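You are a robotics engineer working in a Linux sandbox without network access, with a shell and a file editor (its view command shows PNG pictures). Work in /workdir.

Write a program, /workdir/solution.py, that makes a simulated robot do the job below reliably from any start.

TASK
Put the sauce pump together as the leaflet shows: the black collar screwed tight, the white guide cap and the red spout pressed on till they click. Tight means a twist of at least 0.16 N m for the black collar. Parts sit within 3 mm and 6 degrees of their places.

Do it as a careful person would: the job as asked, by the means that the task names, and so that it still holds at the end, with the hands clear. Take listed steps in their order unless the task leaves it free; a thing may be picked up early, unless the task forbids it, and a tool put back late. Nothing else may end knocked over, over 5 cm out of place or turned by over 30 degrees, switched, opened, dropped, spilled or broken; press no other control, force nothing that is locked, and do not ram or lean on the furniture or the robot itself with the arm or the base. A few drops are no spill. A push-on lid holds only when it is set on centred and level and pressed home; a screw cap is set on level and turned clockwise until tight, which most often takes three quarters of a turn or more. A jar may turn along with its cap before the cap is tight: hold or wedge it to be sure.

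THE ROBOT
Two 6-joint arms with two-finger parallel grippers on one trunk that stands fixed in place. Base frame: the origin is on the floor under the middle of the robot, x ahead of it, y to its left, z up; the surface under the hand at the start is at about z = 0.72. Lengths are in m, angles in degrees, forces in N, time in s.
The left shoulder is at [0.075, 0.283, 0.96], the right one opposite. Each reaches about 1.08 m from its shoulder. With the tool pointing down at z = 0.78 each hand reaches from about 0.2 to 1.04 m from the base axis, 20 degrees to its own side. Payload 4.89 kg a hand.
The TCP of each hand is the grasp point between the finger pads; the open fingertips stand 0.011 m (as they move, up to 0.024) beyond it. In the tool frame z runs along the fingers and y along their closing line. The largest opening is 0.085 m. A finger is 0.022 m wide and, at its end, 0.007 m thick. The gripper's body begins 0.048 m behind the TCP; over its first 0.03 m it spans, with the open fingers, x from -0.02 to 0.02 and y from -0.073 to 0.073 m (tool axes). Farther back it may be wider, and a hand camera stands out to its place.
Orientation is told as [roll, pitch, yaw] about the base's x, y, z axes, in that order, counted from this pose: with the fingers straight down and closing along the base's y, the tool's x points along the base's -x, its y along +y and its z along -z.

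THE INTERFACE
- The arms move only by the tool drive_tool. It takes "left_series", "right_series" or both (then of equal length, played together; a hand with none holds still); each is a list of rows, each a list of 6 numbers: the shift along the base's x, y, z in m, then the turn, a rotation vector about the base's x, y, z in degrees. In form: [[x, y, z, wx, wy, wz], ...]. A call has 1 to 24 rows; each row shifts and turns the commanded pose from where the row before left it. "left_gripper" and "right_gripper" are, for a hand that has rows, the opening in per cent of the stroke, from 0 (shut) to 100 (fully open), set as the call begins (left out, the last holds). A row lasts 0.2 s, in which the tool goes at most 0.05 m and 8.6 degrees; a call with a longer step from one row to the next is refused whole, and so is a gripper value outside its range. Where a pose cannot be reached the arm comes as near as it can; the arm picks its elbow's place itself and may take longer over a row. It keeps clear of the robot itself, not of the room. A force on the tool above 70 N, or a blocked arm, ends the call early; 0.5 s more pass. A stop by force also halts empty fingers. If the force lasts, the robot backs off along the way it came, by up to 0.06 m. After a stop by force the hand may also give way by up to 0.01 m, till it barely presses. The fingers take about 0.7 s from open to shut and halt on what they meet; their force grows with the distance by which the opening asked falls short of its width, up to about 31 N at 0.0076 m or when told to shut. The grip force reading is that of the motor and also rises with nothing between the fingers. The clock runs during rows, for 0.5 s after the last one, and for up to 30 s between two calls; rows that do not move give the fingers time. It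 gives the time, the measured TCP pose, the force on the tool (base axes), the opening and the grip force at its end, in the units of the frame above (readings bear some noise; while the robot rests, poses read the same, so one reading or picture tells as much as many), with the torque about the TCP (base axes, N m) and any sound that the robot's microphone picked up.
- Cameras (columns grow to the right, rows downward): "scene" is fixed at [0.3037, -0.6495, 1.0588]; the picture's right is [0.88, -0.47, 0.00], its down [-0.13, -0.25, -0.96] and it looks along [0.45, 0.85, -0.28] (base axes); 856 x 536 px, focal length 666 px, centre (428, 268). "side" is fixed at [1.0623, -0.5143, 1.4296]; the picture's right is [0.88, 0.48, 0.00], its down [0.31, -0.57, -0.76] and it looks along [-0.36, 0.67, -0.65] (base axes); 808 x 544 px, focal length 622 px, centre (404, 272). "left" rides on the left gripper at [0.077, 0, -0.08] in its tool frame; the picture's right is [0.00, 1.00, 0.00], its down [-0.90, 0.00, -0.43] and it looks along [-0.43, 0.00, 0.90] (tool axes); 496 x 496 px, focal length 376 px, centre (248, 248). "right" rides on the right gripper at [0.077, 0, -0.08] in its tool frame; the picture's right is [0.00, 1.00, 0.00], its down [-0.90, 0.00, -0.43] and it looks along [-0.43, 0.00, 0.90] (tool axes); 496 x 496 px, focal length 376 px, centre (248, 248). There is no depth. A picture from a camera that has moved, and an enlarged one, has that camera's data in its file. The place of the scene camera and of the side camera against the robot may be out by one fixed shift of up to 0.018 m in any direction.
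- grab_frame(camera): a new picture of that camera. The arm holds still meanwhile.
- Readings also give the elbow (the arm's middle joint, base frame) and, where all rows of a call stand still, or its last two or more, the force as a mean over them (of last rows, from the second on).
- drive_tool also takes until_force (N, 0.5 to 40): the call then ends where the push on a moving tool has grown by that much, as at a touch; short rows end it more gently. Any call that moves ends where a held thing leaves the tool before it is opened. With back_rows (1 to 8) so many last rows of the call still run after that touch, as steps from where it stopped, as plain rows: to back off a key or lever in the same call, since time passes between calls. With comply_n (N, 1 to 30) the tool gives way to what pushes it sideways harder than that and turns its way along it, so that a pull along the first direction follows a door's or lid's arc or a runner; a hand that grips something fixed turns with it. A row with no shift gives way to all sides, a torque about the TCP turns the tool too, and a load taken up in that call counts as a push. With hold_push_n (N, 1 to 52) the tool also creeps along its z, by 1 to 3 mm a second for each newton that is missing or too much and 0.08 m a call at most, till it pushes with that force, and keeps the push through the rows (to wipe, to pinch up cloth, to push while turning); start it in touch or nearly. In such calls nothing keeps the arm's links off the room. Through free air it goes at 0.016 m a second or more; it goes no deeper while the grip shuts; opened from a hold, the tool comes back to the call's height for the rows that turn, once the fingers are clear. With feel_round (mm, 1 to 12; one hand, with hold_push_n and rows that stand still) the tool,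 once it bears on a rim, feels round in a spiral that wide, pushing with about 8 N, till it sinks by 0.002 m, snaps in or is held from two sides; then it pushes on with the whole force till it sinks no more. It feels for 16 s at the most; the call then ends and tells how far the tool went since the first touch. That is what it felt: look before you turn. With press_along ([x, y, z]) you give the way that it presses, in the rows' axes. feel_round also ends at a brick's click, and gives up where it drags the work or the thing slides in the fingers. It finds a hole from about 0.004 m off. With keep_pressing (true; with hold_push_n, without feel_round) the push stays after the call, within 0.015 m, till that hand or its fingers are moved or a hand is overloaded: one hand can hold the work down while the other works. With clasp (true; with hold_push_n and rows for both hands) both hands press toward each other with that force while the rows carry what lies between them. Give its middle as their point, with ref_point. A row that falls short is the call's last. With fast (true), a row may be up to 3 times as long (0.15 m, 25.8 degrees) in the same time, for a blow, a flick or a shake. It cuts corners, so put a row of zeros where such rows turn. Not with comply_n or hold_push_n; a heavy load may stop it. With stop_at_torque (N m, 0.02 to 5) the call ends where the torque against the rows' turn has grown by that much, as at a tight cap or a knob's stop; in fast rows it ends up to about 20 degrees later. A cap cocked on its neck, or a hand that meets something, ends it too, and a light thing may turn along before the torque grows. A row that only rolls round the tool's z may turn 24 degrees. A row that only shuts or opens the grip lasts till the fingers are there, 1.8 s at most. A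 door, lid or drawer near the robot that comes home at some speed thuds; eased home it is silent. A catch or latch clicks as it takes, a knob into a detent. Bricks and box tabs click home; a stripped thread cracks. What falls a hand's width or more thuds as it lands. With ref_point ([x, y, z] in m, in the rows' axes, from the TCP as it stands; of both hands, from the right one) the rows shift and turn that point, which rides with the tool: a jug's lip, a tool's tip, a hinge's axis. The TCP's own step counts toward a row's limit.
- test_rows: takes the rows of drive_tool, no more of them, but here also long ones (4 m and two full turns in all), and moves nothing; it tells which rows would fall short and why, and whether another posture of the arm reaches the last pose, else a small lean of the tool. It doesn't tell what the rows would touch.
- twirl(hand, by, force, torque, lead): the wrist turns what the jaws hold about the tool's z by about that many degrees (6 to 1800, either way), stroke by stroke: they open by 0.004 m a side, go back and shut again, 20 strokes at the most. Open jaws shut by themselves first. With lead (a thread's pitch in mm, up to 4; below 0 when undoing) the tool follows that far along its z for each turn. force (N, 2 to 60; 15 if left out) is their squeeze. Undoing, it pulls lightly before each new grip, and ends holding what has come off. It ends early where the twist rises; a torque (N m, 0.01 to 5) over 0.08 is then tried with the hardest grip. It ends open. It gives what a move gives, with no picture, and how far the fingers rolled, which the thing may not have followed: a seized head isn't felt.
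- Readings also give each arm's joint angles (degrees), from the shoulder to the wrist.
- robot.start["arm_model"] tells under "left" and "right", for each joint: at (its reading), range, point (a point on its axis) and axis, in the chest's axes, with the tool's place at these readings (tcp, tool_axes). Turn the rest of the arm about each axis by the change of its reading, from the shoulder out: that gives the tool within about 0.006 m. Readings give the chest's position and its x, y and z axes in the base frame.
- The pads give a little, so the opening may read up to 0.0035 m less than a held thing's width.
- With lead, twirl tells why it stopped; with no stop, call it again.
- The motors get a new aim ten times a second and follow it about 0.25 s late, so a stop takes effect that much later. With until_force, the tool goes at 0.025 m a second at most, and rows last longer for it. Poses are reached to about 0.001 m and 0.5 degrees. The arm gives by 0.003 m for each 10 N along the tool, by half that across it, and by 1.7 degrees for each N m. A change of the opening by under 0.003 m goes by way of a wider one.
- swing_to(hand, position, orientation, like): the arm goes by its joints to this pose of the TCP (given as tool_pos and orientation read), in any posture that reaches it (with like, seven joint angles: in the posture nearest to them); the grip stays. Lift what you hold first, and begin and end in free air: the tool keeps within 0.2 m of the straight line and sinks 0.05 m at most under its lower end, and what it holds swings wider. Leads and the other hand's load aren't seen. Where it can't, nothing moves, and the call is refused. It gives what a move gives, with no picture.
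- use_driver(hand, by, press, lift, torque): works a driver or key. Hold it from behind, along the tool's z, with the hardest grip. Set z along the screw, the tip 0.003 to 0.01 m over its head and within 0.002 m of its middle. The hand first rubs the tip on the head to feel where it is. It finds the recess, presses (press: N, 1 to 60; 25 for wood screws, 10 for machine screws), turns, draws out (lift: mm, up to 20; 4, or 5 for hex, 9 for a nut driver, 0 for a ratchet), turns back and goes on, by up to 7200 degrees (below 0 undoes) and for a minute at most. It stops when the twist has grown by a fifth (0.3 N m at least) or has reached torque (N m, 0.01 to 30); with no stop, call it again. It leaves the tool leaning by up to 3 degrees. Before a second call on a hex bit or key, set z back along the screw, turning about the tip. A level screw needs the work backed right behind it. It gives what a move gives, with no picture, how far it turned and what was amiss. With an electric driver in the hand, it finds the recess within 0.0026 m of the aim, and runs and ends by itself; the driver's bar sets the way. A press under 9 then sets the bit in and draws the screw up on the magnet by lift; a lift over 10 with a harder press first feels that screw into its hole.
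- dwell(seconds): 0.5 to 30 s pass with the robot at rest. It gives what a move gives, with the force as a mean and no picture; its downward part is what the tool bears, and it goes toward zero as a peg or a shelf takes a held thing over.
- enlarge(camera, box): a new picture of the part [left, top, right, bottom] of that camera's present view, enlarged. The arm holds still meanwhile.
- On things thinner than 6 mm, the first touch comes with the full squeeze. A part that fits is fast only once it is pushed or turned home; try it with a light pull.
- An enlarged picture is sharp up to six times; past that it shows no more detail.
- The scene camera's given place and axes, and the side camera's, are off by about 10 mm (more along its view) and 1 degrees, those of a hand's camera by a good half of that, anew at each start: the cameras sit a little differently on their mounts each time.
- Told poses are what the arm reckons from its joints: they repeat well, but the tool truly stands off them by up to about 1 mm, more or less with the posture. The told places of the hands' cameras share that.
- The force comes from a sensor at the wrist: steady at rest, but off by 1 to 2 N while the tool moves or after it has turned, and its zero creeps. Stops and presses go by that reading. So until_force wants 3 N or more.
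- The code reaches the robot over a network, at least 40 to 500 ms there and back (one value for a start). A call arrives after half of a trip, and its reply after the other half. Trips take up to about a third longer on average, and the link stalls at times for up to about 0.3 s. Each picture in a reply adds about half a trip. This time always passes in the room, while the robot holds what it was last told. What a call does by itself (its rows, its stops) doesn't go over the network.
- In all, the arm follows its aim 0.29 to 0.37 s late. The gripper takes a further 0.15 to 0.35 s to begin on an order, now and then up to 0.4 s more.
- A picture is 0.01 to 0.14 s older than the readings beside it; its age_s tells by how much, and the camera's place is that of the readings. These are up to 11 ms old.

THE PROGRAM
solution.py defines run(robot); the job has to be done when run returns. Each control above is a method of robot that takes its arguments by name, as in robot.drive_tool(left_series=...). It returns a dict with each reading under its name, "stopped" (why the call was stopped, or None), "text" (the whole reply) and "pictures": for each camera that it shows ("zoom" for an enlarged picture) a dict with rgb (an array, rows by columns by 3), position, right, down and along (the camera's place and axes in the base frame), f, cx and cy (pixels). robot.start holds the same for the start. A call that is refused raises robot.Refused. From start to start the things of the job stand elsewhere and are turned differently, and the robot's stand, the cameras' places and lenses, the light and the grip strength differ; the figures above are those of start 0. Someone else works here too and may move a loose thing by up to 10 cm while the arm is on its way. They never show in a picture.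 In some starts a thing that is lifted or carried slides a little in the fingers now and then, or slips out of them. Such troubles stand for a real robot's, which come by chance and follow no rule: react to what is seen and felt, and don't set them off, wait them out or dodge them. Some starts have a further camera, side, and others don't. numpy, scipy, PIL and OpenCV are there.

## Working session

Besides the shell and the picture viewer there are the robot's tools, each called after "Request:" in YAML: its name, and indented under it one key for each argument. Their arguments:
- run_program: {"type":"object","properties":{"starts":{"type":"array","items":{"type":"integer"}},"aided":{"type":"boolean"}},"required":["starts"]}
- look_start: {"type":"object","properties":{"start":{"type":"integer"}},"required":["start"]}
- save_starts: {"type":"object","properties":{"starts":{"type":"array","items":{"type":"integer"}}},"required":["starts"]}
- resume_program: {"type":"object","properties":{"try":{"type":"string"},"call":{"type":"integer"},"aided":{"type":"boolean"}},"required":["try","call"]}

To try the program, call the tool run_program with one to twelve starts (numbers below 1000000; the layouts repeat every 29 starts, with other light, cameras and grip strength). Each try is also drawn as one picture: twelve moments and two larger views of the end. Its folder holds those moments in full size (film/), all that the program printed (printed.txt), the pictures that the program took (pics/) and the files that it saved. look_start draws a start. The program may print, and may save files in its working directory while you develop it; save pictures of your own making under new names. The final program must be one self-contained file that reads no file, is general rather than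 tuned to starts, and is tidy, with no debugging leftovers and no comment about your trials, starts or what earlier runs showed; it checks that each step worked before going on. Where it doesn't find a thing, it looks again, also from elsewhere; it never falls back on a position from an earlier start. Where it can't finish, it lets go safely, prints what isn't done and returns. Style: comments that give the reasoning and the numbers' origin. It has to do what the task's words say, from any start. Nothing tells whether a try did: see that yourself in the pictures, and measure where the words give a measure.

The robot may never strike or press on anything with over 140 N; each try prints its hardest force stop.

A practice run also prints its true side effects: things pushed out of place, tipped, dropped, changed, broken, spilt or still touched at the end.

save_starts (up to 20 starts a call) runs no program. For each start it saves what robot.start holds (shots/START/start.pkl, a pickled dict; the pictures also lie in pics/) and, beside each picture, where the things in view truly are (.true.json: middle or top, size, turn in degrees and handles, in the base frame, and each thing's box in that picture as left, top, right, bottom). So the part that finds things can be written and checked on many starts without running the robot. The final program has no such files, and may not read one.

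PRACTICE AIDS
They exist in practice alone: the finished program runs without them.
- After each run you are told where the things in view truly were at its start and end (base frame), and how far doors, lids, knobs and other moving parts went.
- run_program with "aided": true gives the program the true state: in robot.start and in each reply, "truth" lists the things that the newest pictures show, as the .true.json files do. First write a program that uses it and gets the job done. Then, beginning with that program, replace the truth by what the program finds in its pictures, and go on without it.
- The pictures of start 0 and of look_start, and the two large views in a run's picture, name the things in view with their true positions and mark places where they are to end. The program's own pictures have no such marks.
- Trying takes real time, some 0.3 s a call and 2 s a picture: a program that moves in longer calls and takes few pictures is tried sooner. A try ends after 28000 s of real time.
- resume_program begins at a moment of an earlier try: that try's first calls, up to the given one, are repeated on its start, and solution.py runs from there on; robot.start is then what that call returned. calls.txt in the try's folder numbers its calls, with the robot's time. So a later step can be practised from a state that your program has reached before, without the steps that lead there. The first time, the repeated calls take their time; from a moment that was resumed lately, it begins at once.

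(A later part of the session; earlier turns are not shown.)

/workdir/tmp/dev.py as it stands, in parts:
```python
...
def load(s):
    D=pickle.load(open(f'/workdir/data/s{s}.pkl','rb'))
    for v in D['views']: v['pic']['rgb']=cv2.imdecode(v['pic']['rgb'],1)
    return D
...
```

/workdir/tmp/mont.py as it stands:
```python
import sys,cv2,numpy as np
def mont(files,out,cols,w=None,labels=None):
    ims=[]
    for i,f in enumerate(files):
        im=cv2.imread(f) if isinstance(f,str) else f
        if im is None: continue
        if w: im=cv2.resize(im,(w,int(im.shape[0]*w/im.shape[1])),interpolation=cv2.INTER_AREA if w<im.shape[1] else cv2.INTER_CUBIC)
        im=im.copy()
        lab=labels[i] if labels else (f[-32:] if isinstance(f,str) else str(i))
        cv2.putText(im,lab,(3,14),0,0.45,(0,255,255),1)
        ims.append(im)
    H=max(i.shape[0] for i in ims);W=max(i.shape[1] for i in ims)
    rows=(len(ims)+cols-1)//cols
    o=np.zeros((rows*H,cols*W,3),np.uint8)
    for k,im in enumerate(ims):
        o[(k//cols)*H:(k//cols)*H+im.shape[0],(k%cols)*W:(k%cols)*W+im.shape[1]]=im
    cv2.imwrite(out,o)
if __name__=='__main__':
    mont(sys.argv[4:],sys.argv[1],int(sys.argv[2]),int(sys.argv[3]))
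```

```bash
cd /workdir; cat src/h_job.py
```

```text
# ---------------------------------------------------------------- the job

LOOK = 0.055        # a part is halted this far over its mate, so that the camera sees both
STAGING = 3.0       # the cost of setting a part down on the way, to grip it anew
SURE = 0.4          # a right fit has half or more of its edges borne out, a wrong one a third at most
PARK = {"left": (0.42, 0.42, 1.1), "right": (0.42, -0.42, 1.1)}
# Places, leans and rolls from which the hand cameras see the whole table, each spot from several sides.
OUTLOOKS = {
    "left": [((0.52, 0.36, 1.12), -10, 35), ((0.66, 0.16, 1.1), 0, 15), ((0.8, 0.42, 1.1), -5, 0),
             ((0.94, 0.46, 1.08), 35, -150), ((0.92, 0.16, 1.08), 35, 150)],
    "right": [((0.4, 0.0, 1.12), -15, -40), ((0.5, -0.22, 1.1), -10, -25), ((0.78, -0.18, 1.1), 0, -15),
              ((0.7, -0.08, 1.1), 15, 150)],
}
# Until the things are found, anything up to the leaflet's height may stand anywhere.
UNKNOWN = (Shape([Box((0.3, -1, 0), (2, 1, TABLE + 0.27))]), np.eye(4))


class Plan(NamedTuple):
    cost: float
    arm: Arm
    tool: np.ndarray
    opening: float
    direct: bool        # whether the part can be fitted from this grip


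def back_off(tool, way):
    return tool @ frame(origin=(0, 0, -way))


class Job:
    def __init__(self, robot):
        self.robot = robot
        self.arms = [Arm(robot, "left"), Arm(robot, "right")]
        self.poses = {}         # where each thing is, but for the one in a hand
        self.doubts = {name: [] for name in SHAPES}
        self.fitted = []
        self.table = None
        self.surveys = 0

    # -------- moving about

    def things(self, *without):
        return [(SHAPES[name], pose) for name, pose in self.poses.items() if name not in without]

    def other(self, arm):
        return self.arms[arm is self.arms[0]]

    def obstacles(self, arm, *without):
        """What an arm has to keep clear of while the other one is parked."""
        other = self.other(arm)
        return self.things(*without) + [TRUNK, (other.body(other.facing(PARK[other.hand])), np.eye(4))]

    def go(self, arm, goal, opening=None):
        other = self.other(arm)
        things = self.things() + [TRUNK, (other.body(other.pose), np.eye(4))] + [UNKNOWN] * ("leaflet" not in self.poses)
        arm.follow(route(arm, goal, things, arm.opening if opening is None else opening), opening=opening)
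        if np.linalg.norm(difference(arm.pose, goal)[:3]) > 0.005:
            raise Trouble(f"the {arm.hand} hand fell short of its goal")

    @staticmethod
    def is_parked(arm):
        return np.linalg.norm(arm.pose[:3, 3] - PARK[arm.hand]) < 0.01

    def park(self, arm):
        if not self.is_parked(arm):
            self.go(arm, arm.facing(PARK[arm.hand]))

    def travel(self, arm, goal, opening=None):
        self.park(self.other(arm))
        self.go(arm, goal, opening)

    # -------- finding and measuring

    def calibrate(self):
        for arm in self.arms:
            arm.calibrate()
            for outlook in OUTLOOKS[arm.hand]:      # the pads may need another background to show well
                if arm.mount_share < 0.8:
                    self.travel(arm, arm.facing(*outlook), 0.085)
                    arm.calibrate()

    def survey(self):
        """Looks over the table, each time from somewhat other places, and finds all things anew."""
        aside = 0.04 * heading(137 * self.surveys) * (self.surveys > 0)
        self.surveys += 1
        cameras = []
        for arm in sorted(self.arms, key=self.is_parked):
            cameras.append([])
            for position, lean, roll in OUTLOOKS[arm.hand]:
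                try:
                    self.travel(arm, arm.facing(position + aside, lean, roll), None if arm.load else 0.085)
                    cameras[-1].append(arm.look())
                except NoWay:
                    continue
        search, earlier, self.poses = Search(cameras), self.poses, {}
        self.table = search.table
        for name in COLOURS:
            if name in self.fitted:
                continue
            if all(arm.load != name for arm in self.arms):
                pose = search.find(name, earlier.get(name), self.doubts[name])
                if pose is None and name not in STEPS:
                    pose = earlier.get(name)
                if pose is not None:
                    self.poses[name] = pose
                    search.know(name, pose)
            for part in self.fitted * (name == "pot"):      # what is fitted goes along with the pot
                self.poses[part] = self.poses["pot"] @ inverse(earlier["pot"]) @ earlier[part]
                search.know(part, self.poses[part])

    def fit(self, name, pose, views, freedom, span):
        """The pose near this one that the views bear out best, and how well."""
        shape = SHAPES[name]
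        others = self.things(name) + [(SHAPES[arm.load], arm.pose @ arm.held) for arm in self.arms if arm.load not in (None, name)]
        fits = fit_widely(shape, pose, views, freedom, span, others) + [fit_pose(shape, pose, views, freedom, 0.0015, others)]
        # Of fits that are about as good, the one that is nearer to what was expected is the likelier.
        return max(fits, key=lambda fit: fit[1] - 10 * np.linalg.norm(apply(fit[0], shape.middle) - apply(pose, shape.middle)))

    def measure(self, arm, name, pose, freedom, span, around=None):
        """The pose of a thing as an enlarged picture shows it."""
        view = arm.look(apply(pose, SHAPES[name].corners) if around is None else around, span + 0.006)
        found, share = self.fit(name, pose, [view], freedom, span)
        if share < SURE:
            raise Unseen(f"the {name} is not where it was expected")
        return found

    def close_looks(self, name, views):
        """Arms and tool poses for a close look at a part, best first: unhindered, and unlike the views so far."""
        middle, way = apply(self.poses[name], SHAPES[name].middle), 0.17 + SHAPES[name].extent
        marks, looks = apply(self.poses[name], SHAPES[name].corners[::5]) + 0.002 * UP, []
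        for arm in self.arms:
            # The part is to show near the middle of the picture, a little over the fingers.
            tools = np.array([arm.facing(middle, lean, roll) @ frame(origin=-apply(MOUNT, (0, -0.1 * way, way)))
                              for lean in range(-15, 61, 15) for roll in range(0, 360, 30)])
            costs, joints = rate(arm, tools, np.tile(-0.02 * UP, (len(tools), 1, 1)), hand_balls(0.085), self.obstacles(arm))
            costs += effort(arm.joints, joints) + 0.3 * (arm.hand == "right") + 2 * (bool(views) and self.is_parked(arm))
            for cost, tool in zip(costs[np.isfinite(costs)], tools[np.isfinite(costs)]):
                eye = apply(tool, MOUNT[:3, 3])
                hidden = np.any([shape.hides(apply(inverse(at), marks), apply(inverse(at), eye)) for shape, at in self.things(name)], 0)
                apart = min([angle_between(eye - middle, view.eye - middle) for view in views] + [30])
                looks.append((cost + 5 * hidden.mean() + abs(angle_between(eye - middle, UP) - 28) / 20 - apart / 8, arm, tool))
        return [look[1:] for look in sorted(looks, key=lambda look: look[0])]

    def inspect(self, name):
        """Measures a loose part from close by and from two sides, which tells its height and its tilt."""
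        pose, views = self.poses[name], []
        for _ in range(2):
            for arm, tool in self.close_looks(name, views)[:5]:
                try:
                    self.travel(arm, tool, 0.085)
                    views.append(arm.look(apply(pose, SHAPES[name].corners), 0.016))
                    break
                except NoWay:
                    continue
        found, share = self.fit(name, pose, views, freedom_of(name), 0.01)
        if share < SURE:
            self.doubts[name].append(apply(pose, SHAPES[name].middle))
            raise Unseen(f"the {name} is not where it was expected")
        self.poses[name] = found

    def measure_load(self, arm):
        """The held part may have slid or swung, though only along the pads."""
        tilt, spin = (4 * (arm.load != "ball"), 3 * bool(STEPS[arm.load].period))
        pose = self.measure(arm, arm.load, arm.pose @ arm.held, [0.003, 0.003, 0.003, tilt, tilt, spin], 0.007)
        arm.held = inverse(arm.pose) @ pose

    def measure_mate(self, arm):
        name = STEPS[arm.load].mate
        pose, mouth = self.poses[name], self.place(arm.load, STEPS[arm.load].entry)[:3, 3]
        around = np.clip(apply(pose, SHAPES[name].corners), mouth - (0.08, 0.08, 0.05), mouth + 0.08)
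        tilt = 3 if name == "piston" else 0.1       # the piston's short head lets the rod lean
        spin = 2 if name in ("pot", "lid") else 0
        self.poses[name] = self.measure(arm, name, pose, [0.003, 0.003, 0.0005, tilt, tilt, spin], 0.005, around)

    # -------- choosing grips and places

    def place(self, name, height=None):
        """The pose of a part at this height over its place; by default where the hand lets go of it."""
        step = STEPS[name]
        return self.poses["pot"] @ frame(origin=(step.across, 0, step.home + step.drop if height is None else height))

    def spots(self, name, pose):
        """Level places with room around them, well within the left arm's reach, to set a part down on."""
        tops = height_map(self.things(name))
        radius = np.ptp(SHAPES[name].corners[:, 1]) / 2
        size = int(2 * (radius + 0.012) / CELL) + 1
        level = ndimage.maximum_filter(tops, size) == ndimage.minimum_filter(tops, size)
        room = ndimage.distance_transform_edt(tops < 0.009) * CELL - radius
        fit = level & (room > 0.025) & (ndimage.distance_transform_edt(self.table) * CELL > radius + 0.07)
        places = np.c_[CELLS[fit], TABLE + tops[fit]]
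        reach = np.linalg.norm((places - self.arms[0].kinematics.base)[:, :2], axis=1)
        way = np.linalg.norm(places - self.poses["pot"][:3, 3], axis=1) + np.linalg.norm(places - pose[:3, 3], axis=1)
        scores = np.minimum(room[fit], 0.1) - np.maximum(np.abs(reach - 0.62) - 0.15, 0) - 0.03 * way
        return [frame(origin=places[k]) for k in best_apart(scores, places, 0.08, 6)]

    def plan(self, name, staging=STAGING, without=()):
        """The cheapest way to pick a part up so that it can be fitted, or else be set down, upright if that can be."""
        step, pose = STEPS[name], self.poses[name]
        spins = TURNS + (0 if step.period else bearing(pose[2, :3]))        # the first has the fingers close level
        alike = (TURNS[:, None] - TURNS) % (step.period or 15) == 0
        spots, best = self.spots(name, pose), None
        aims = {"fit": 0, "stand": staging, **({"lay": staging + 8} if pose[2, 2] < 0.7 and name in LYING else {})}
        choices = [(cost + extra, aim, held, arm) for cost, fits, held in holds(name) for aim, extra in aims.items()
                   if fits or aim != "fit" for arm in self.arms]
        things = {arm: self.obstacles(arm, name, *without) for arm in self.arms}
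        for cost, aim, held, arm in sorted(choices, key=lambda choice: choice[0]):
            if best and cost >= best.cost - 0.5:
                break
            tools = spun(pose, spins) @ inverse(held)
            narrow, joints = rate_picks(arm, name, tools, pose, 0.008, things[arm])
            if not np.isfinite(narrow).any():
                continue
            wide = rate_picks(arm, name, tools, pose, 0.016, things[arm])[0]
            total = cost + np.minimum(wide, narrow + 1.5) + effort(arm.joints, joints)
            for target in {"fit": [self.place(name)], "stand": spots, "lay": []}[aim]:
                rise = step.entry - step.home - step.drop + LOOK if aim == "fit" else HOVER
                places, ends = rate_places(arm, name, spun(target, spins) @ inverse(held), rise, things[arm])
                onward = np.where(alike | (aim != "fit"), places + effort(joints[:, None], ends), np.inf).min(1)
                if np.isfinite(total + onward).any():
                    break
            total += 0 if aim == "lay" else onward
            k = np.argmin(total)
            if total[k] < (best.cost if best else np.inf):
                best = Plan(total[k], arm, tools[k], step.width + (0.016 if wide[k] < narrow[k] + 1.5 else 0.008), aim == "fit")
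        return best

    def choose_place(self, arm, targets, period, rise):
        """Of these poses for the held part, turned about the vertical by any multiple of the period, the handiest."""
        things = self.obstacles(arm)
        for target in targets:
            poses = np.array([frame(turn(UP, angle) @ target[:3, :3], target[:3, 3]) for angle in range(0, 360, period)])
            costs, joints = rate_places(arm, arm.load, poses @ inverse(arm.held), rise, things)
            if rise == HOVER:       # on the table, the part itself needs room too
                costs[clearance(placed(poses, load_balls(arm.load, np.eye(4))) + (0, 0, 0.007, 0), things) < 0] = np.inf
            if np.isfinite(costs).any():
                return poses[np.argmin(costs + effort(arm.joints, joints))]
        raise Trouble(f"the {arm.hand} hand cannot put the {arm.load} down")

    # -------- handling

    def make_room(self, name):
        """Sets aside a loose part that keeps the hands from this one."""
        def distance(other):
            return np.linalg.norm(self.poses[other][:3, 3] - self.poses[name][:3, 3])

        for other in sorted(set(STEPS) & set(self.poses) - {name, *self.fitted}, key=distance):
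            if distance(other) < 0.2 and self.plan(name, without=[other]):
                self.inspect(other)
                plan = self.plan(other, staging=0)
                if plan:
                    self.pick(other, plan)
                    return self.set_down(plan.arm)
        self.doubts[name].append(apply(self.poses[name], SHAPES[name].middle))
        raise Trouble(f"no hand can get at the {name}")

    def pick(self, name, plan):
        arm, width = plan.arm, STEPS[name].width
        held = inverse(plan.tool) @ self.poses[name]
        self.travel(arm, back_off(plan.tool, HOVER), plan.opening)
        # A last look from here takes out the arm's own error, and tells if the part has been moved meanwhile.
        before = self.poses[name]
        after = self.measure(arm, name, before, [0.002, 0.002, 0.001, 0.5, 0.5, 0.5], 0.005)
        self.poses[name] = shifted(before, apply(after, SHAPES[name].middle) - apply(before, SHAPES[name].middle))
        tool = self.poses[name] @ inverse(held)
        arm.move(back_off(tool, 0.045))
        if arm.touch(tool):
            arm.move(back_off(arm.pose, HOVER))
            raise Trouble(f"the fingers met something on their way to the {name}")
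        arm.settle(tool)
        arm.open_to(width - 0.008)      # 7.6 mm short of the width gives the full squeeze
        if abs(arm.opening - width) > 0.004:
            arm.open_to(plan.opening)
            arm.move(back_off(arm.pose, HOVER))
            raise Trouble(f"the fingers missed the {name}")
        arm.load, arm.held = name, inverse(arm.pose) @ self.poses.pop(name)
        on_axis = apply(arm.held, UP * apply(inverse(arm.held), (0, 0, 0.01))[2])
        arm.held[1, 3] -= on_axis[1]    # the fingers centre what they close on
        self.doubts[name] = []
        arm.move(shifted(arm.pose, UP * 0.02), 0.007)

    def let_go(self, arm):
        name = arm.load
        self.poses[name] = arm.pose @ arm.held
        arm.release(STEPS[name].width + 0.01)
        arm.move(shifted(arm.pose, UP * HOVER), 0.015)

    def set_down(self, arm):
        name, now = arm.load, arm.pose @ arm.held
        targets = self.spots(name, now)
        if name in LYING and now[2, 2] < 0.7:
            level = align(now[:3, 2], now[:3, 2] * [1, 1, 0]) @ now[:3, :3]
            targets += [frame(level, spot[:3, 3] + UP * LYING[name] - level @ SHAPES[name].middle) for spot in targets]
        pose = self.choose_place(arm, targets, 15, HOVER)
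        self.travel(arm, shifted(pose, UP * 0.03) @ inverse(arm.held))
        try:
            self.measure_load(arm)
        except Unseen:
            pass        # the touch will tell when it is down
        arm.move(shifted(pose, UP * 0.02) @ inverse(arm.held))
        arm.touch(shifted(pose, -UP * 0.008) @ inverse(arm.held), 3)
        self.let_go(arm)

    def fetch(self, name):
        """Gets a part into a hand in a grip that serves for fitting it; returns that arm."""
        for moves in range(4):
            for arm in self.arms:
                if arm.load:
                    self.set_down(arm)
            if name not in self.poses:
                raise Trouble(f"the {name} is nowhere to be seen")
            self.inspect(name)
            plan = self.plan(name, STAGING * (1 + 3 * moves))
            if not plan:
                self.make_room(name)
                continue
            self.pick(name, plan)
            if plan.direct:
                return plan.arm
        raise Trouble(f"the {name} cannot be held the right way")

    def hindrances(self):
        """For how many parts the pot stands badly: too far for a hand to come from straight above, or in their way."""
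        collar = self.place("collar", STEPS["collar"].entry + LOOK + 0.03)[:3, 3]
        count = int(all(arm.kinematics.margin(arm.kinematics.solve(arm.facing(collar)))[0] < 6 for arm in self.arms))
        for name in STEPS:
            if name in self.poses and np.linalg.norm(self.poses[name][:3, 3] - self.poses["pot"][:3, 3]) < 0.22:
                others = [other for other in STEPS if other != name]
                count += not self.plan(name, 0, others) and bool(self.plan(name, 0, others + ["pot"]))
        return count

    def draw_pot_near(self):
        """If the pot stands badly, draws it by one of its walls a little way to where it stands better."""
        pot, arm, least, best = self.poses["pot"], self.arms[0], self.hindrances(), None
        inward = bearing(arm.kinematics.base - pot[:3, 3])
        outline, things = placed(pot, load_balls("pot", np.eye(4))) + (0, 0, 0.004, 0), self.things("pot")
        # Less than 5 cm, so that it is still in its place.
        for shift in [way * heading(inward + angle) for way in (0.042, 0.028) for angle in (0, 25, -25, 50, -50, 80, -80)]:
            if least and all(clearance(outline + np.r_[shift * share, 0], things) > 0.003 for share in (0.5, 1)):
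                self.poses["pot"] = shifted(pot, shift)
                count = self.hindrances()
                if count < least:
                    least, best = count, shift
        self.poses["pot"] = pot
        if best is None:
            return
        tools = np.array([pot @ frame(turn(UP, side)) @ frame(origin=(along, 0.0585, 0.108))
                          @ frame(turn([0, 1, 0], lean) @ turn(UP, flip) @ TOOL_DOWN)
                          for side in range(0, 360, 90) for along in (0, -0.02, 0.02) for lean in (0, -15, 15) for flip in (0, 180)])
        ways = np.tile([0.02 * UP, HOVER * UP, best, best + HOVER * UP], (len(tools), 1, 1))
        costs, joints = rate(arm, tools, ways, hand_balls(0.025, 0.003), self.obstacles(arm, "pot"))
        # A pull through the pot's middle does not turn it.
        costs += effort(arm.joints, joints) + 50 * np.abs(np.cross(tools[:, :3, 3] - pot[:3, 3], unit(best))[:, 2])
        if np.isfinite(costs).any():
            self.drag(arm, tools[np.argmin(costs)], best)

    def drag(self, arm, tool, shift):
        wall = inverse(self.poses["pot"]) @ tool
        self.travel(arm, shifted(tool, UP * 0.1), 0.025)
        self.poses["pot"] = self.measure(arm, "pot", self.poses["pot"], [0.003, 0.003, 0.0005, 0.1, 0.1, 2], 0.005)
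        tool = self.poses["pot"] @ wall
        arm.move(shifted(tool, UP * 0.03))
        if not arm.touch(tool):
            arm.open_to(0)
            arm.move(shifted(tool, shift), 0.004)
            arm.open_to(0.025)
            self.poses["pot"] = arm.pose @ inverse(wall)
        arm.move(shifted(arm.pose, UP * 0.1), 0.02)
        self.poses["pot"] = self.measure(arm, "pot", self.poses["pot"], [0.005, 0.005, 0.0005, 0.1, 0.1, 5], 0.012)

    # -------- fitting

    def height(self, pose):
        return pose[2, 3] - self.poses["pot"][2, 3]

    def axis(self, name, height):
        """The point of a fitted thing's axis at this height over the pot's foot."""
        return apply(self.poses[name], UP * (height - self.height(self.poses[name])))

    def insert(self, arm, depth):
        """Lines the held part up with its mate and lowers it until its foot is at this height."""
        name = arm.load
        step = STEPS[name]
        pose = self.choose_place(arm, [self.place(name)], step.period or 15, step.entry - depth + LOOK)
        spin = frame((inverse(self.place(name)) @ pose)[:3, :3])

        def tool(height):
            pose = self.place(name, height) @ spin
            if step.mate != "pot":
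                pose[:3, 3] = self.axis(step.mate, height)
            if step.mate == "piston":       # a part on the rod draws it upright as it goes down
                share = np.clip((step.entry - 0.015 - height) / 0.025, 0, 1)
                pose[:3, 3] += share * (self.axis("barrel", height) - pose[:3, 3])
            return pose @ inverse(arm.held)

        self.travel(arm, self.place(name, step.entry + LOOK) @ spin @ inverse(arm.held))
        for attempt in range(3):
            self.measure_mate(arm)
            self.measure_load(arm)
            if name == "collar" and angle_between(-arm.held[:3, 2], UP) > 4:
                raise Trouble("the collar sits askew in the fingers")
            arm.move(tool(step.entry + 0.006), 0.02)
            arm.settle(tool(step.entry + 0.006))
            end = depth - 0.003 * (not step.drop)
            heights = np.linspace(step.entry + 0.006, end, int((step.entry + 0.006 - end) / 0.005) + 2)[1:]
            touched = arm.follow([tool(height) for height in heights], until_force=4)
            if touched and attempt and self.height(arm.pose @ arm.held) > depth + 0.006:
                arm.drive([np.zeros(6)] * 2, hold_push_n=8, feel_round=3, press_along=[0, 0, -1])
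                arm.touch(shifted(arm.pose, UP * (end - self.height(arm.pose @ arm.held))), 4)
            if self.height(arm.pose @ arm.held) < depth + 0.003:
                return
            print(f"the {name} caught at {self.height(arm.pose @ arm.held):.4f}")
            arm.move(shifted(arm.pose, UP * (step.entry + LOOK - self.height(arm.pose @ arm.held))), 0.01)
        raise Trouble(f"the {name} does not go on")

    def screw(self, arm):
        arm.load = None
        for _ in range(3):
            reply = arm.note(self.robot.twirl(hand=arm.hand, by=1200, force=25, torque=TIGHT, lead=THREAD_PITCH))
            if "torque asked for" in (reply["stopped"] or ""):
                break
        self.poses["collar"] = arm.pose @ arm.held
        arm.move(shifted(arm.pose, UP * HOVER), 0.015)

    def click(self, arm):
        for force in (8, 14):
            if "snap" not in arm.heard:
                arm.touch(shifted(arm.pose, -UP * 0.012), force)
        if "snap" not in arm.heard:
            print("no click")

    def check(self, arm, name):
        step = STEPS[name]
        home = self.place(name, step.home)
        if name == "lid":
            home = self.poses[name]
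        if step.mate in ("barrel", "piston"):
            home[:3, 3] = self.axis("barrel", step.home)
        if not step.drop:
            around = apply(home, SHAPES[name].corners)
            around[:, 2] = np.maximum(around[:, 2], around[:, 2].max() - 0.05)
            found = self.measure(arm, name, home, [0.002, 0.002, 0.003, 2, 2, 2 * bool(step.period)], 0.005, around)
        self.poses[name] = home if step.drop else found

    def fit_part(self, name):
        step = STEPS[name]
        arm = self.fetch(name)
        arm.heard = ""
        if name == "collar":
            self.insert(arm, THREAD_START)
            self.screw(arm)
        elif name in ("cap", "spout"):
            self.insert(arm, step.home + 0.006)
            self.click(arm)
            self.let_go(arm)
        else:
            self.insert(arm, step.home + step.drop)
            self.let_go(arm)
        self.check(arm, name)
        self.fitted.append(name)

    def work(self):
        self.calibrate()
        self.survey()
        self.draw_pot_near()
        for name in STEPS:
            for _ in range(5):
                try:
                    self.fit_part(name)
                    break
                except Trouble as trouble:
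                    print(f"{name}: {trouble}")
                    self.survey()
            else:
                break
        for arm in self.arms:
            self.park(arm)


def run(robot):
    Job(robot).work()
```

```bash
cd /workdir; cat tmp/devkit.py tmp/dev.py tmp/build.py tmp/tp.py
```

```text
# ======== development only
import pickle,time
np.set_printoptions(precision=2,suppress=True,linewidth=200)
NAMES={'sauce pot':'pot','square pot lid':'lid','pump barrel':'barrel','drip cup':'cup','valve ball':'ball','return spring':'spring','blue piston':'piston','yellow portion ring':'ring','black collar':'collar','white guide cap':'cap','red spout':'spout','pump parts board':'parts board','pot lid board':'lid board','leaflet':'leaflet'}
def truth_pose(t):
    n=NAMES[t['name']]
    R=turn(UP,t['yaw']-(90 if n in('pot','spout') else 0));off={'pot':(.04,0,0),'spout':(.049,0,0),'leaflet':(0,.0965,0)}.get(n,(0,0,0))
    return frame(R,np.r_[t['centre'][:2],t['foot_top_z'][0]]-R@off)
def draw(view,things,others=(),up=1):
    im=cv2.resize(np.ascontiguousarray(view.rgb[...,::-1]),None,fx=up,fy=up,interpolation=cv2.INTER_CUBIC)
    for shape,pose in things:
        p,n=view.outline(shape,pose,6/up,[o for o in others if o[0] is not shape])
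        for u in view.project(apply(pose,p)): cv2.circle(im,tuple(int(round((x*up-0.5)*16)) for x in u),12,(255,0,255),-1,cv2.LINE_AA,4)
    return im
class Logged:
    def __init__(s,robot): s.robot=robot;s.start=robot.start;s.Refused=robot.Refused;s.n=0;s.verbose=False;s.t=0
    def __getattr__(s,k):
        f=getattr(s.robot,k)
        def call(**a):
            r=f(**a);s.n+=1;s.t=r.get('t',s.t)
            if k in('drive_tool','twirl','dwell'):
                h='right' if 'right_series' in a or a.get('hand')=='right' else 'left'
                extra={x:y for x,y in r.items() if not x.startswith(('left_','right_','chest','left joints','right joints')) and x not in('t','text','truth','pictures') and not x.startswith('stopped in') and y}
                if s.verbose or extra: print('  #%d t%.0f %s'%(s.n,r['t'],k),h[0],r[h+'_tool_pos'],'F',r.get(h+'_mean force',r[h+'_ft_force']),'T',r[h+'_torque'],'o',r[h+'_opening'],{x:(y[:y.find(';')][-60:] if x=='stopped' and 'was asked' in y else y) for x,y in extra.items()})
            return r
        return call
_refit=refit;COUNT=[0]
def refit(name,pose,views,freedom,span,others):
    p,share=_refit(name,pose,views,freedom,span,others);COUNT[0]+=1
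    print('fit %d %s share %.2f moved'%(COUNT[0],name,share),difference(pose,p)*[1e3,1e3,1e3,1,1,1],'at',(p[:3,3]*1000).round(1))
    cv2.imwrite('f%03d_%s.jpg'%(COUNT[0],name),draw(views[0],[(SHAPES[name],p)],others))
    return p,share
def save(job,tag):
    pickle.dump(dict(model=MODEL,mounts=[a.mount for a in job.arms],poses=job.poses,loads=[(a.load,a.held) for a in job.arms],fitted=job.fitted),open(tag+'.pkl','wb'));print('== saved',tag,'after call',job.robot.n)
def restore(robot,n):
    global MODEL
    MODEL=STATE['model'];robot=Logged(robot);robot.n=n
    robot.start={**MODEL,**robot.start}
    if 'right_tool_pos' not in robot.start or 'left_tool_pos' not in robot.start: robot.start={**MODEL,**robot.dwell(seconds=.5)}
    job=Job(robot);job.poses=STATE['poses'];job.fitted=STATE.get('fitted',[])
    for a,m,(l,h) in zip(job.arms,STATE['mounts'],STATE['loads']): a.mount,a.load,a.held=m,l,h
    return robot,job
import glob,pickle,sys,time
for f in sorted(glob.glob('/workdir/src/*.py')): exec(compile(open(f).read(),f,'exec'))
sys.path.insert(0,'/workdir/tmp')
from mont import mont
np.set_printoptions(precision=2,suppress=True,linewidth=170)
def load(s):
    D=pickle.load(open(f'/workdir/data/s{s}.pkl','rb'))
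    for v in D['views']: v['pic']['rgb']=cv2.imdecode(v['pic']['rgb'],1)
    return D
def draw(view,things,up=1,pix=4,others=()):
    im=cv2.resize(np.ascontiguousarray(view.rgb[...,::-1]),None,fx=up,fy=up,interpolation=cv2.INTER_CUBIC)
    for shape,pose in things:
        p,n=view.outline(shape,pose,pix,[o for o in others if o[0] is not shape])
        for u in view.project(apply(pose,p)):
            cv2.circle(im,tuple(int(round((x*up-0.5)*16)) for x in u),12,(255,0,255),-1,cv2.LINE_AA,4)
    return im
def fit_dims(make,P,free,inst,sig=0.001,reach=0.001,rounds=3,verbose=True):
    """inst: list of dict(views,pose,freedom,expected,others)"""
    P=dict(P);P0=dict(P)
    for it in range(rounds):
        sh=make(P);shs=[make({**P,k:P[k]+1e-7}) for k in free]
        H=np.eye(len(free))/sig**2;g=np.array([P0[k]-P[k] for k in free])/sig**2;shares=[]
        for I in inst:
            I['pose'],I['share']=fit_pose(sh,I['pose'],I['views'],I['freedom'],reach,I.get('others',()),I['expected']);pose=I['pose'];shares.append(I['share'])
            J=[];r=[];w=[]
            for v in I['views']:
                pitch=4/v.scale(apply(pose,sh.middle));eye=apply(inverse(pose),v.eye)
                p,t=sh.edges(eye,pitch);pp=[s.edges(eye,pitch)[0] for s in shs]
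                if any(len(x)!=len(p) for x in pp) or not len(p): continue
                uv=v.project(apply(pose,p));n=unit(v.project(apply(pose,p+1e-4*t))-uv)[:,::-1]*[1,-1]
                ok=v.sees(apply(pose,p),I.get('others',()));px=max(1.8,reach*(0.8 if it<rounds-1 else .4)*v.scale(apply(pose,sh.middle)))
                o,c=v.find_edges(uv,n,px)
                J.append(np.c_[np.array([np.sum((v.project(apply(pose,x))-uv)*n,1)/1e-7 for x in pp]).T,np.array([np.sum((v.project(apply(nudged(pose,s),p))-uv)*n,1)/1e-6 for s in np.eye(6)*1e-6]).T]);r.append(o);w.append(c*ok/(1+(o/px*1.5)**2)**2/9)
            if not J: continue
            J,r,w=np.vstack(J),np.concatenate(r),np.concatenate(w);k=len(free)
            A=J.T@(J*w[:,None]);b=J.T@(r*w);st=1/np.maximum(np.r_[I['freedom'][:3],np.radians(I['freedom'][3:])],1e-7)**2
            gap=inverse(pose)@I['expected'];A[k:,k:]+=np.diag(st);b[k:]+=st*np.r_[gap[:3,3],Rotation.from_matrix(gap[:3,:3]).as_rotvec()]
            S=A[:k,k:]@np.linalg.inv(A[k:,k:]);H+=A[:k,:k]-S@A[k:,:k];g+=b[:k]-S@b[k:]
        d=np.linalg.solve(H,g)
        for k,x in zip(free,d): P[k]+=x
        if verbose and it in(0,rounds-2,rounds-1): print(it,{k:round(P[k]*1000,2) for k in free},'share %.2f min %.2f'%(np.median(shares),min(shares)))
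    return P
import os
if os.path.exists('/workdir/data/mounts.pkl'): MOUNTS=pickle.load(open('/workdir/data/mounts.pkl','rb'))
FING=[(Shape([Box((-.013,s*.042,-.06),(.013,s*.07,.0115)) for s in(-1,1)]),np.eye(4))]
def views(D,s,kind):
    return [View(v['pic'],MOUNTS[s,v['hand']],fingers(.085)) for v in D['views'] if v['kind']==kind]
_draw0=draw
exec(open('/workdir/tmp/devkit.py').read().split('_refit=refit')[0]);draw=_draw0
import json
def runview(path,mount,opening=None):
    j=json.load(open(path[:-4]+'.json'));j['rgb']=cv2.imread(path)[...,::-1].copy()
    return View(j,mount,fingers(opening) if opening else [])
import sys,glob,base64
s=''.join(open(f).read() for f in sorted(glob.glob('/workdir/src/*.py')))
if len(sys.argv)>1:
    s+=open('/workdir/tmp/devkit.py').read()
    if len(sys.argv)>2: s+='\nimport base64\nSTATE=pickle.loads(base64.b64decode(%r))\n'%base64.b64encode(open(sys.argv[2],'rb').read()).decode()
    s+=open(sys.argv[1]).read()
open('/workdir/solution.py','w').write(s);compile(s,'solution.py','exec')
exec(open('tmp/dev.py').read())
class R: pass
def fake(s):
    r=R();r.start=pickle.load(open(f'/workdir/shots/{s}/start.pkl','rb'))
    job=Job(r);D=load(s);V=views(D,s,'survey')[:9];job.table=Search([V[0::2],V[1::2]]).table
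    job.poses=pickle.load(open(f'data/p{s}.pkl','rb'));job.out=[]
    for n,tr in D['truth'].items():
        if NAMES.get(n)=='ball': job.poses['ball']=frame(origin=np.array(tr['centre'])-UP*.008)
        elif NAMES.get(n) in SHAPES and tr['tilt']==0: job.poses[NAMES[n]]=truth_pose(tr)
        elif NAMES.get(n) in SHAPES and tr['tilt']<45:
            n=NAMES[n];best=None;c=np.array(tr['centre'])
            for a in range(0,360,15):
                Rm=turn(heading(a),tr['tilt'])@turn(UP,tr['yaw']-(90 if n=='spout' else 0));p=frame(Rm,c-Rm@SHAPES[n].middle)
                g=clearance(np.c_[apply(p,SHAPES[n].corners),np.zeros(len(SHAPES[n].corners))],[(SHAPES[b],job.poses[b]) for b in('parts board','lid board','pot')])
                if best is None or g>best[0]: best=(g,p)
            job.poses[n]=best[1]
    for arm in job.arms:
        def follow(poses,opening=None,arm=arm,**k):
            arm.pose=poses[-1];arm.joints=arm.kinematics.solve(arm.pose)[0];arm.opening=opening or arm.opening;job.rows+=len(poses)
            if not np.isfinite(arm.joints).all(): job.out.append('UNREACHABLE');arm.joints=arm.kinematics.home
            return False
        def open_to(o,arm=arm): arm.opening=o if arm.opening<o else o+.008
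        def look(*a,arm=arm):
            v=R();v.eye=apply(arm.pose,MOUNT[:3,3]);return v
        arm.follow,arm.open_to,arm.look=follow,open_to,look
        arm.touch=lambda g,f=5,arm=arm:arm.move(g)
    job.fit=lambda name,pose,views,*a:(pose,1 if views else 0);job.rows=0
    def pick(name,plan,pick=job.pick):
        job.out.append('%s%s%.0f/%.0f '%('' if name==job.cur else name+'>',plan.arm.hand[0],angle_between(-plan.tool[:3,2],job.poses[name][:3,2]),plan.cost));pick(name,plan)
    job.pick=pick
    def set_down(arm,f=job.set_down):
        n=arm.load;f(arm);p=job.poses[n];job.poses[n]=shifted(p,UP*.008)
    job.set_down=set_down
    return job
if __name__=='__main__':
  for s in map(int,sys.argv[1:]):
    job=fake(s);t=time.time()
    P,job.poses=job.poses,{}
    for arm in job.arms:
        for o in OUTLOOKS[arm.hand]:
            try: job.travel(arm,arm.facing(*o))
            except Trouble as e: job.out.append(f'outlook {o} {e}')
    job.poses=P
    if hasattr(job,'draw_pot_near'):
        job.drag=lambda arm,tool,shift:(job.out.append('DRAG%s '%(shift[:2]*1e3).round()),job.poses.__setitem__('pot',shifted(job.poses['pot'],shift)))
        job.draw_pot_near()
    for n in STEPS:
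        job.out.append(n[:4]+':');job.cur=n;st=STEPS[n]
        try:
            arm=job.fetch(n);job.insert(arm,st.home+st.drop+.003*(not st.drop));job.let_go(arm);pose=job.poses[n]
        except Trouble as e:
            job.out.append('FAIL(%s)'%e);pose=job.place(n,st.home)
            for arm in job.arms: arm.load=None;arm.follow([arm.facing(PARK[arm.hand])])
        job.poses[n]=shifted(pose,-UP*(job.height(pose)-st.home));job.fitted.append(n)
    print(s,''.join(job.out),job.rows,'%.0fs'%(time.time()-t),flush=True)
```

```bash
cd /workdir; ls runs; grep -h -i -A3 twirl runs/01[0-2]*/printed.txt | head -40; cat tmp/exp2.py; python3 - <<'E'
import json,glob
j=json.load(open(glob.glob('shots/0/pics/*side*.true.json')[0]));print(json.dumps(j)[:1500])
E
```

```text
002_start0
003_start0
004_start0
005_start0
006_start0
006_start14
007_start1
007_start10
007_start11
007_start12
007_start2
007_start3
007_start4
007_start5
007_start6
007_start7
007_start8
007_start9
008_start13
008_start15
008_start16
008_start17
008_start18
008_start19
009_start0
010_start0
011_start0
012_start0
013_start0
014_start0
  #78 t184 twirl l [0.7848, 0.1737, 0.8647] F [0.26, -0.07, 0.6] T [0.03, 0.0, 0.02] o 0.066 {'fingers rolled': 720.0, 'strokes': 5}
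t: 184.5
left_tool_pos: [0.7848, 0.1737, 0.8647]
left_orientation: [-0.4, -0.2, -84.3]
--
  #79 t222 twirl l [0.7848, 0.1742, 0.8631] F [0.37, -0.58, 2.2] T [0.12, 0.04, 0.0] o 0.0668 {'stopped': 'the twist at the wrist rose to the torque asked for', 'fingers rolled': 308.0, 'strokes': 4}
4202, 1.0999]
right_orientation: [-0.3, -0.1, -0.1]
right_ft_force: [1.2, 3.8, -0.4]
_refit=refit;COUNT=[0]
def refit(name,pose,views,freedom,span,others):
    p,share=_refit(name,pose,views,freedom,span,others);COUNT[0]+=1
    print('fit %d %s share %.2f moved'%(COUNT[0],name,share),difference(pose,p)*[1e3,1e3,1e3,1,1,1],'at',(p[:3,3]*1000).round(1))
    cv2.imwrite('f%03d_%s.jpg'%(COUNT[0],name),draw(views[0],[(SHAPES[name],p)],others))
    return p,share
def save(job,tag):
    pickle.dump(dict(model=MODEL,mounts=[a.mount for a in job.arms],poses=job.poses,loads=[(a.load,a.held) for a in job.arms]),open(tag+'.pkl','wb'));print('== saved',tag,'after call',job.robot.n)
def seat(job,arm,pose,force=5,extra=.004):
    name=arm.load
    hit=arm.touch(shifted(pose,-UP*extra)@inverse(arm.held),force)
    print(name,'hit',hit,'z',round((arm.pose@arm.held)[2,3]-job.poses['pot'][2,3],4))
def run(robot):
    global MODEL
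    MODEL={k:robot.start[k] for k in('arm_model','chest axes','chest position')}
    robot=Logged(robot);job=Job(robot)
    job.poses={NAMES[t['name']]:truth_pose(t) for t in robot.start['truth'] if t['name'] in NAMES}
    job.poses['leaflet']=truth_pose({'name': 'leaflet', 'centre': [1.12, 0.223, 0.853], 'yaw': -94.0, 'foot_top_z': [0.72, 0.985]})
    for a in job.arms: print(a.calibrate())
    for name in('lid','barrel'):
        arm=job.fetch(name);pose=job.offer(arm);seat(job,arm,pose);job.let_go(arm)
    arm=job.fetch('collar');pose=job.offer(arm);robot.verbose=True;seat(job,arm,pose,extra=.012);robot.dwell(seconds=.5);robot.grab_frame(camera='left')
    save(job,'collar')
    r=robot.twirl(hand='left',by=720,force=25,torque=0.25,lead=2);print(r['text']);arm.note(r);robot.grab_frame(camera='left')
{"time_s": 0.0, "things": [{"name": "sauce pot", "centre": [0.823, 0.162, 0.772], "size": [0.144, 0.216, 0.105], "yaw": 72.0, "tilt": 0, "foot_top_z": [0.72, 0.825], "box": [395, 224, 558, 381]}, {"name": "square pot lid", "centre": [0.715, 0.45, 0.742], "size": [0.124, 0.124, 0.029], "yaw": 178.0, "tilt": 0, "foot_top_z": [0.728, 0.757], "box": [447, 178, 527, 228]}, {"name": "pump barrel", "centre": [0.666, 0.342, 0.791], "size": [0.041, 0.041, 0.126], "yaw": -65.0, "tilt": 0, "foot_top_z": [0.728, 0.854], "box": [427, 164, 451, 232]}, {"name": "drip cup", "centre": [0.943, 0.337, 0.735], "size": [0.051, 0.051, 0.03], "yaw": -97.0, "tilt": 0, "foot_top_z": [0.72, 0.75], "box": [567, 257, 601, 289]}, {"name": "valve ball", "centre": [0.9, -0.055, 0.736], "size": [0.016, 0.016, 0.016], "yaw": 73.0, "tilt": 0, "foot_top_z": [0.728, 0.744], "box": [455, 429, 468, 442]}, {"name": "return spring", "centre": [0.766, -0.128, 0.77], "size": [0.024, 0.023, 0.085], "yaw": -16.0, "tilt":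 0, "foot_top_z": [0.728, 0.813], "box": [329, 390, 353, 446]}, {"name": "blue piston", "centre": [0.724, -0.146, 0.769], "size": [0.025, 0.025, 0.083], "yaw": -87.0, "tilt": 0, "foot_top_z": [0.728, 0.811], "box": [298, 394, 318, 443]}, {"name": "yellow portion ring", "centre": [0.962, -0.039, 0.727], "size": [0.024, 0.023, 0.014], "yaw": 85.0, "tilt": 0, "foot_top_z": [0.72, 0.734], "box": [500, 439, 520, 462]}, {"name": "black collar", "centre": [0.888, -0.157, 0.737], "size": [0.054, 0.054, 0.018], 
```

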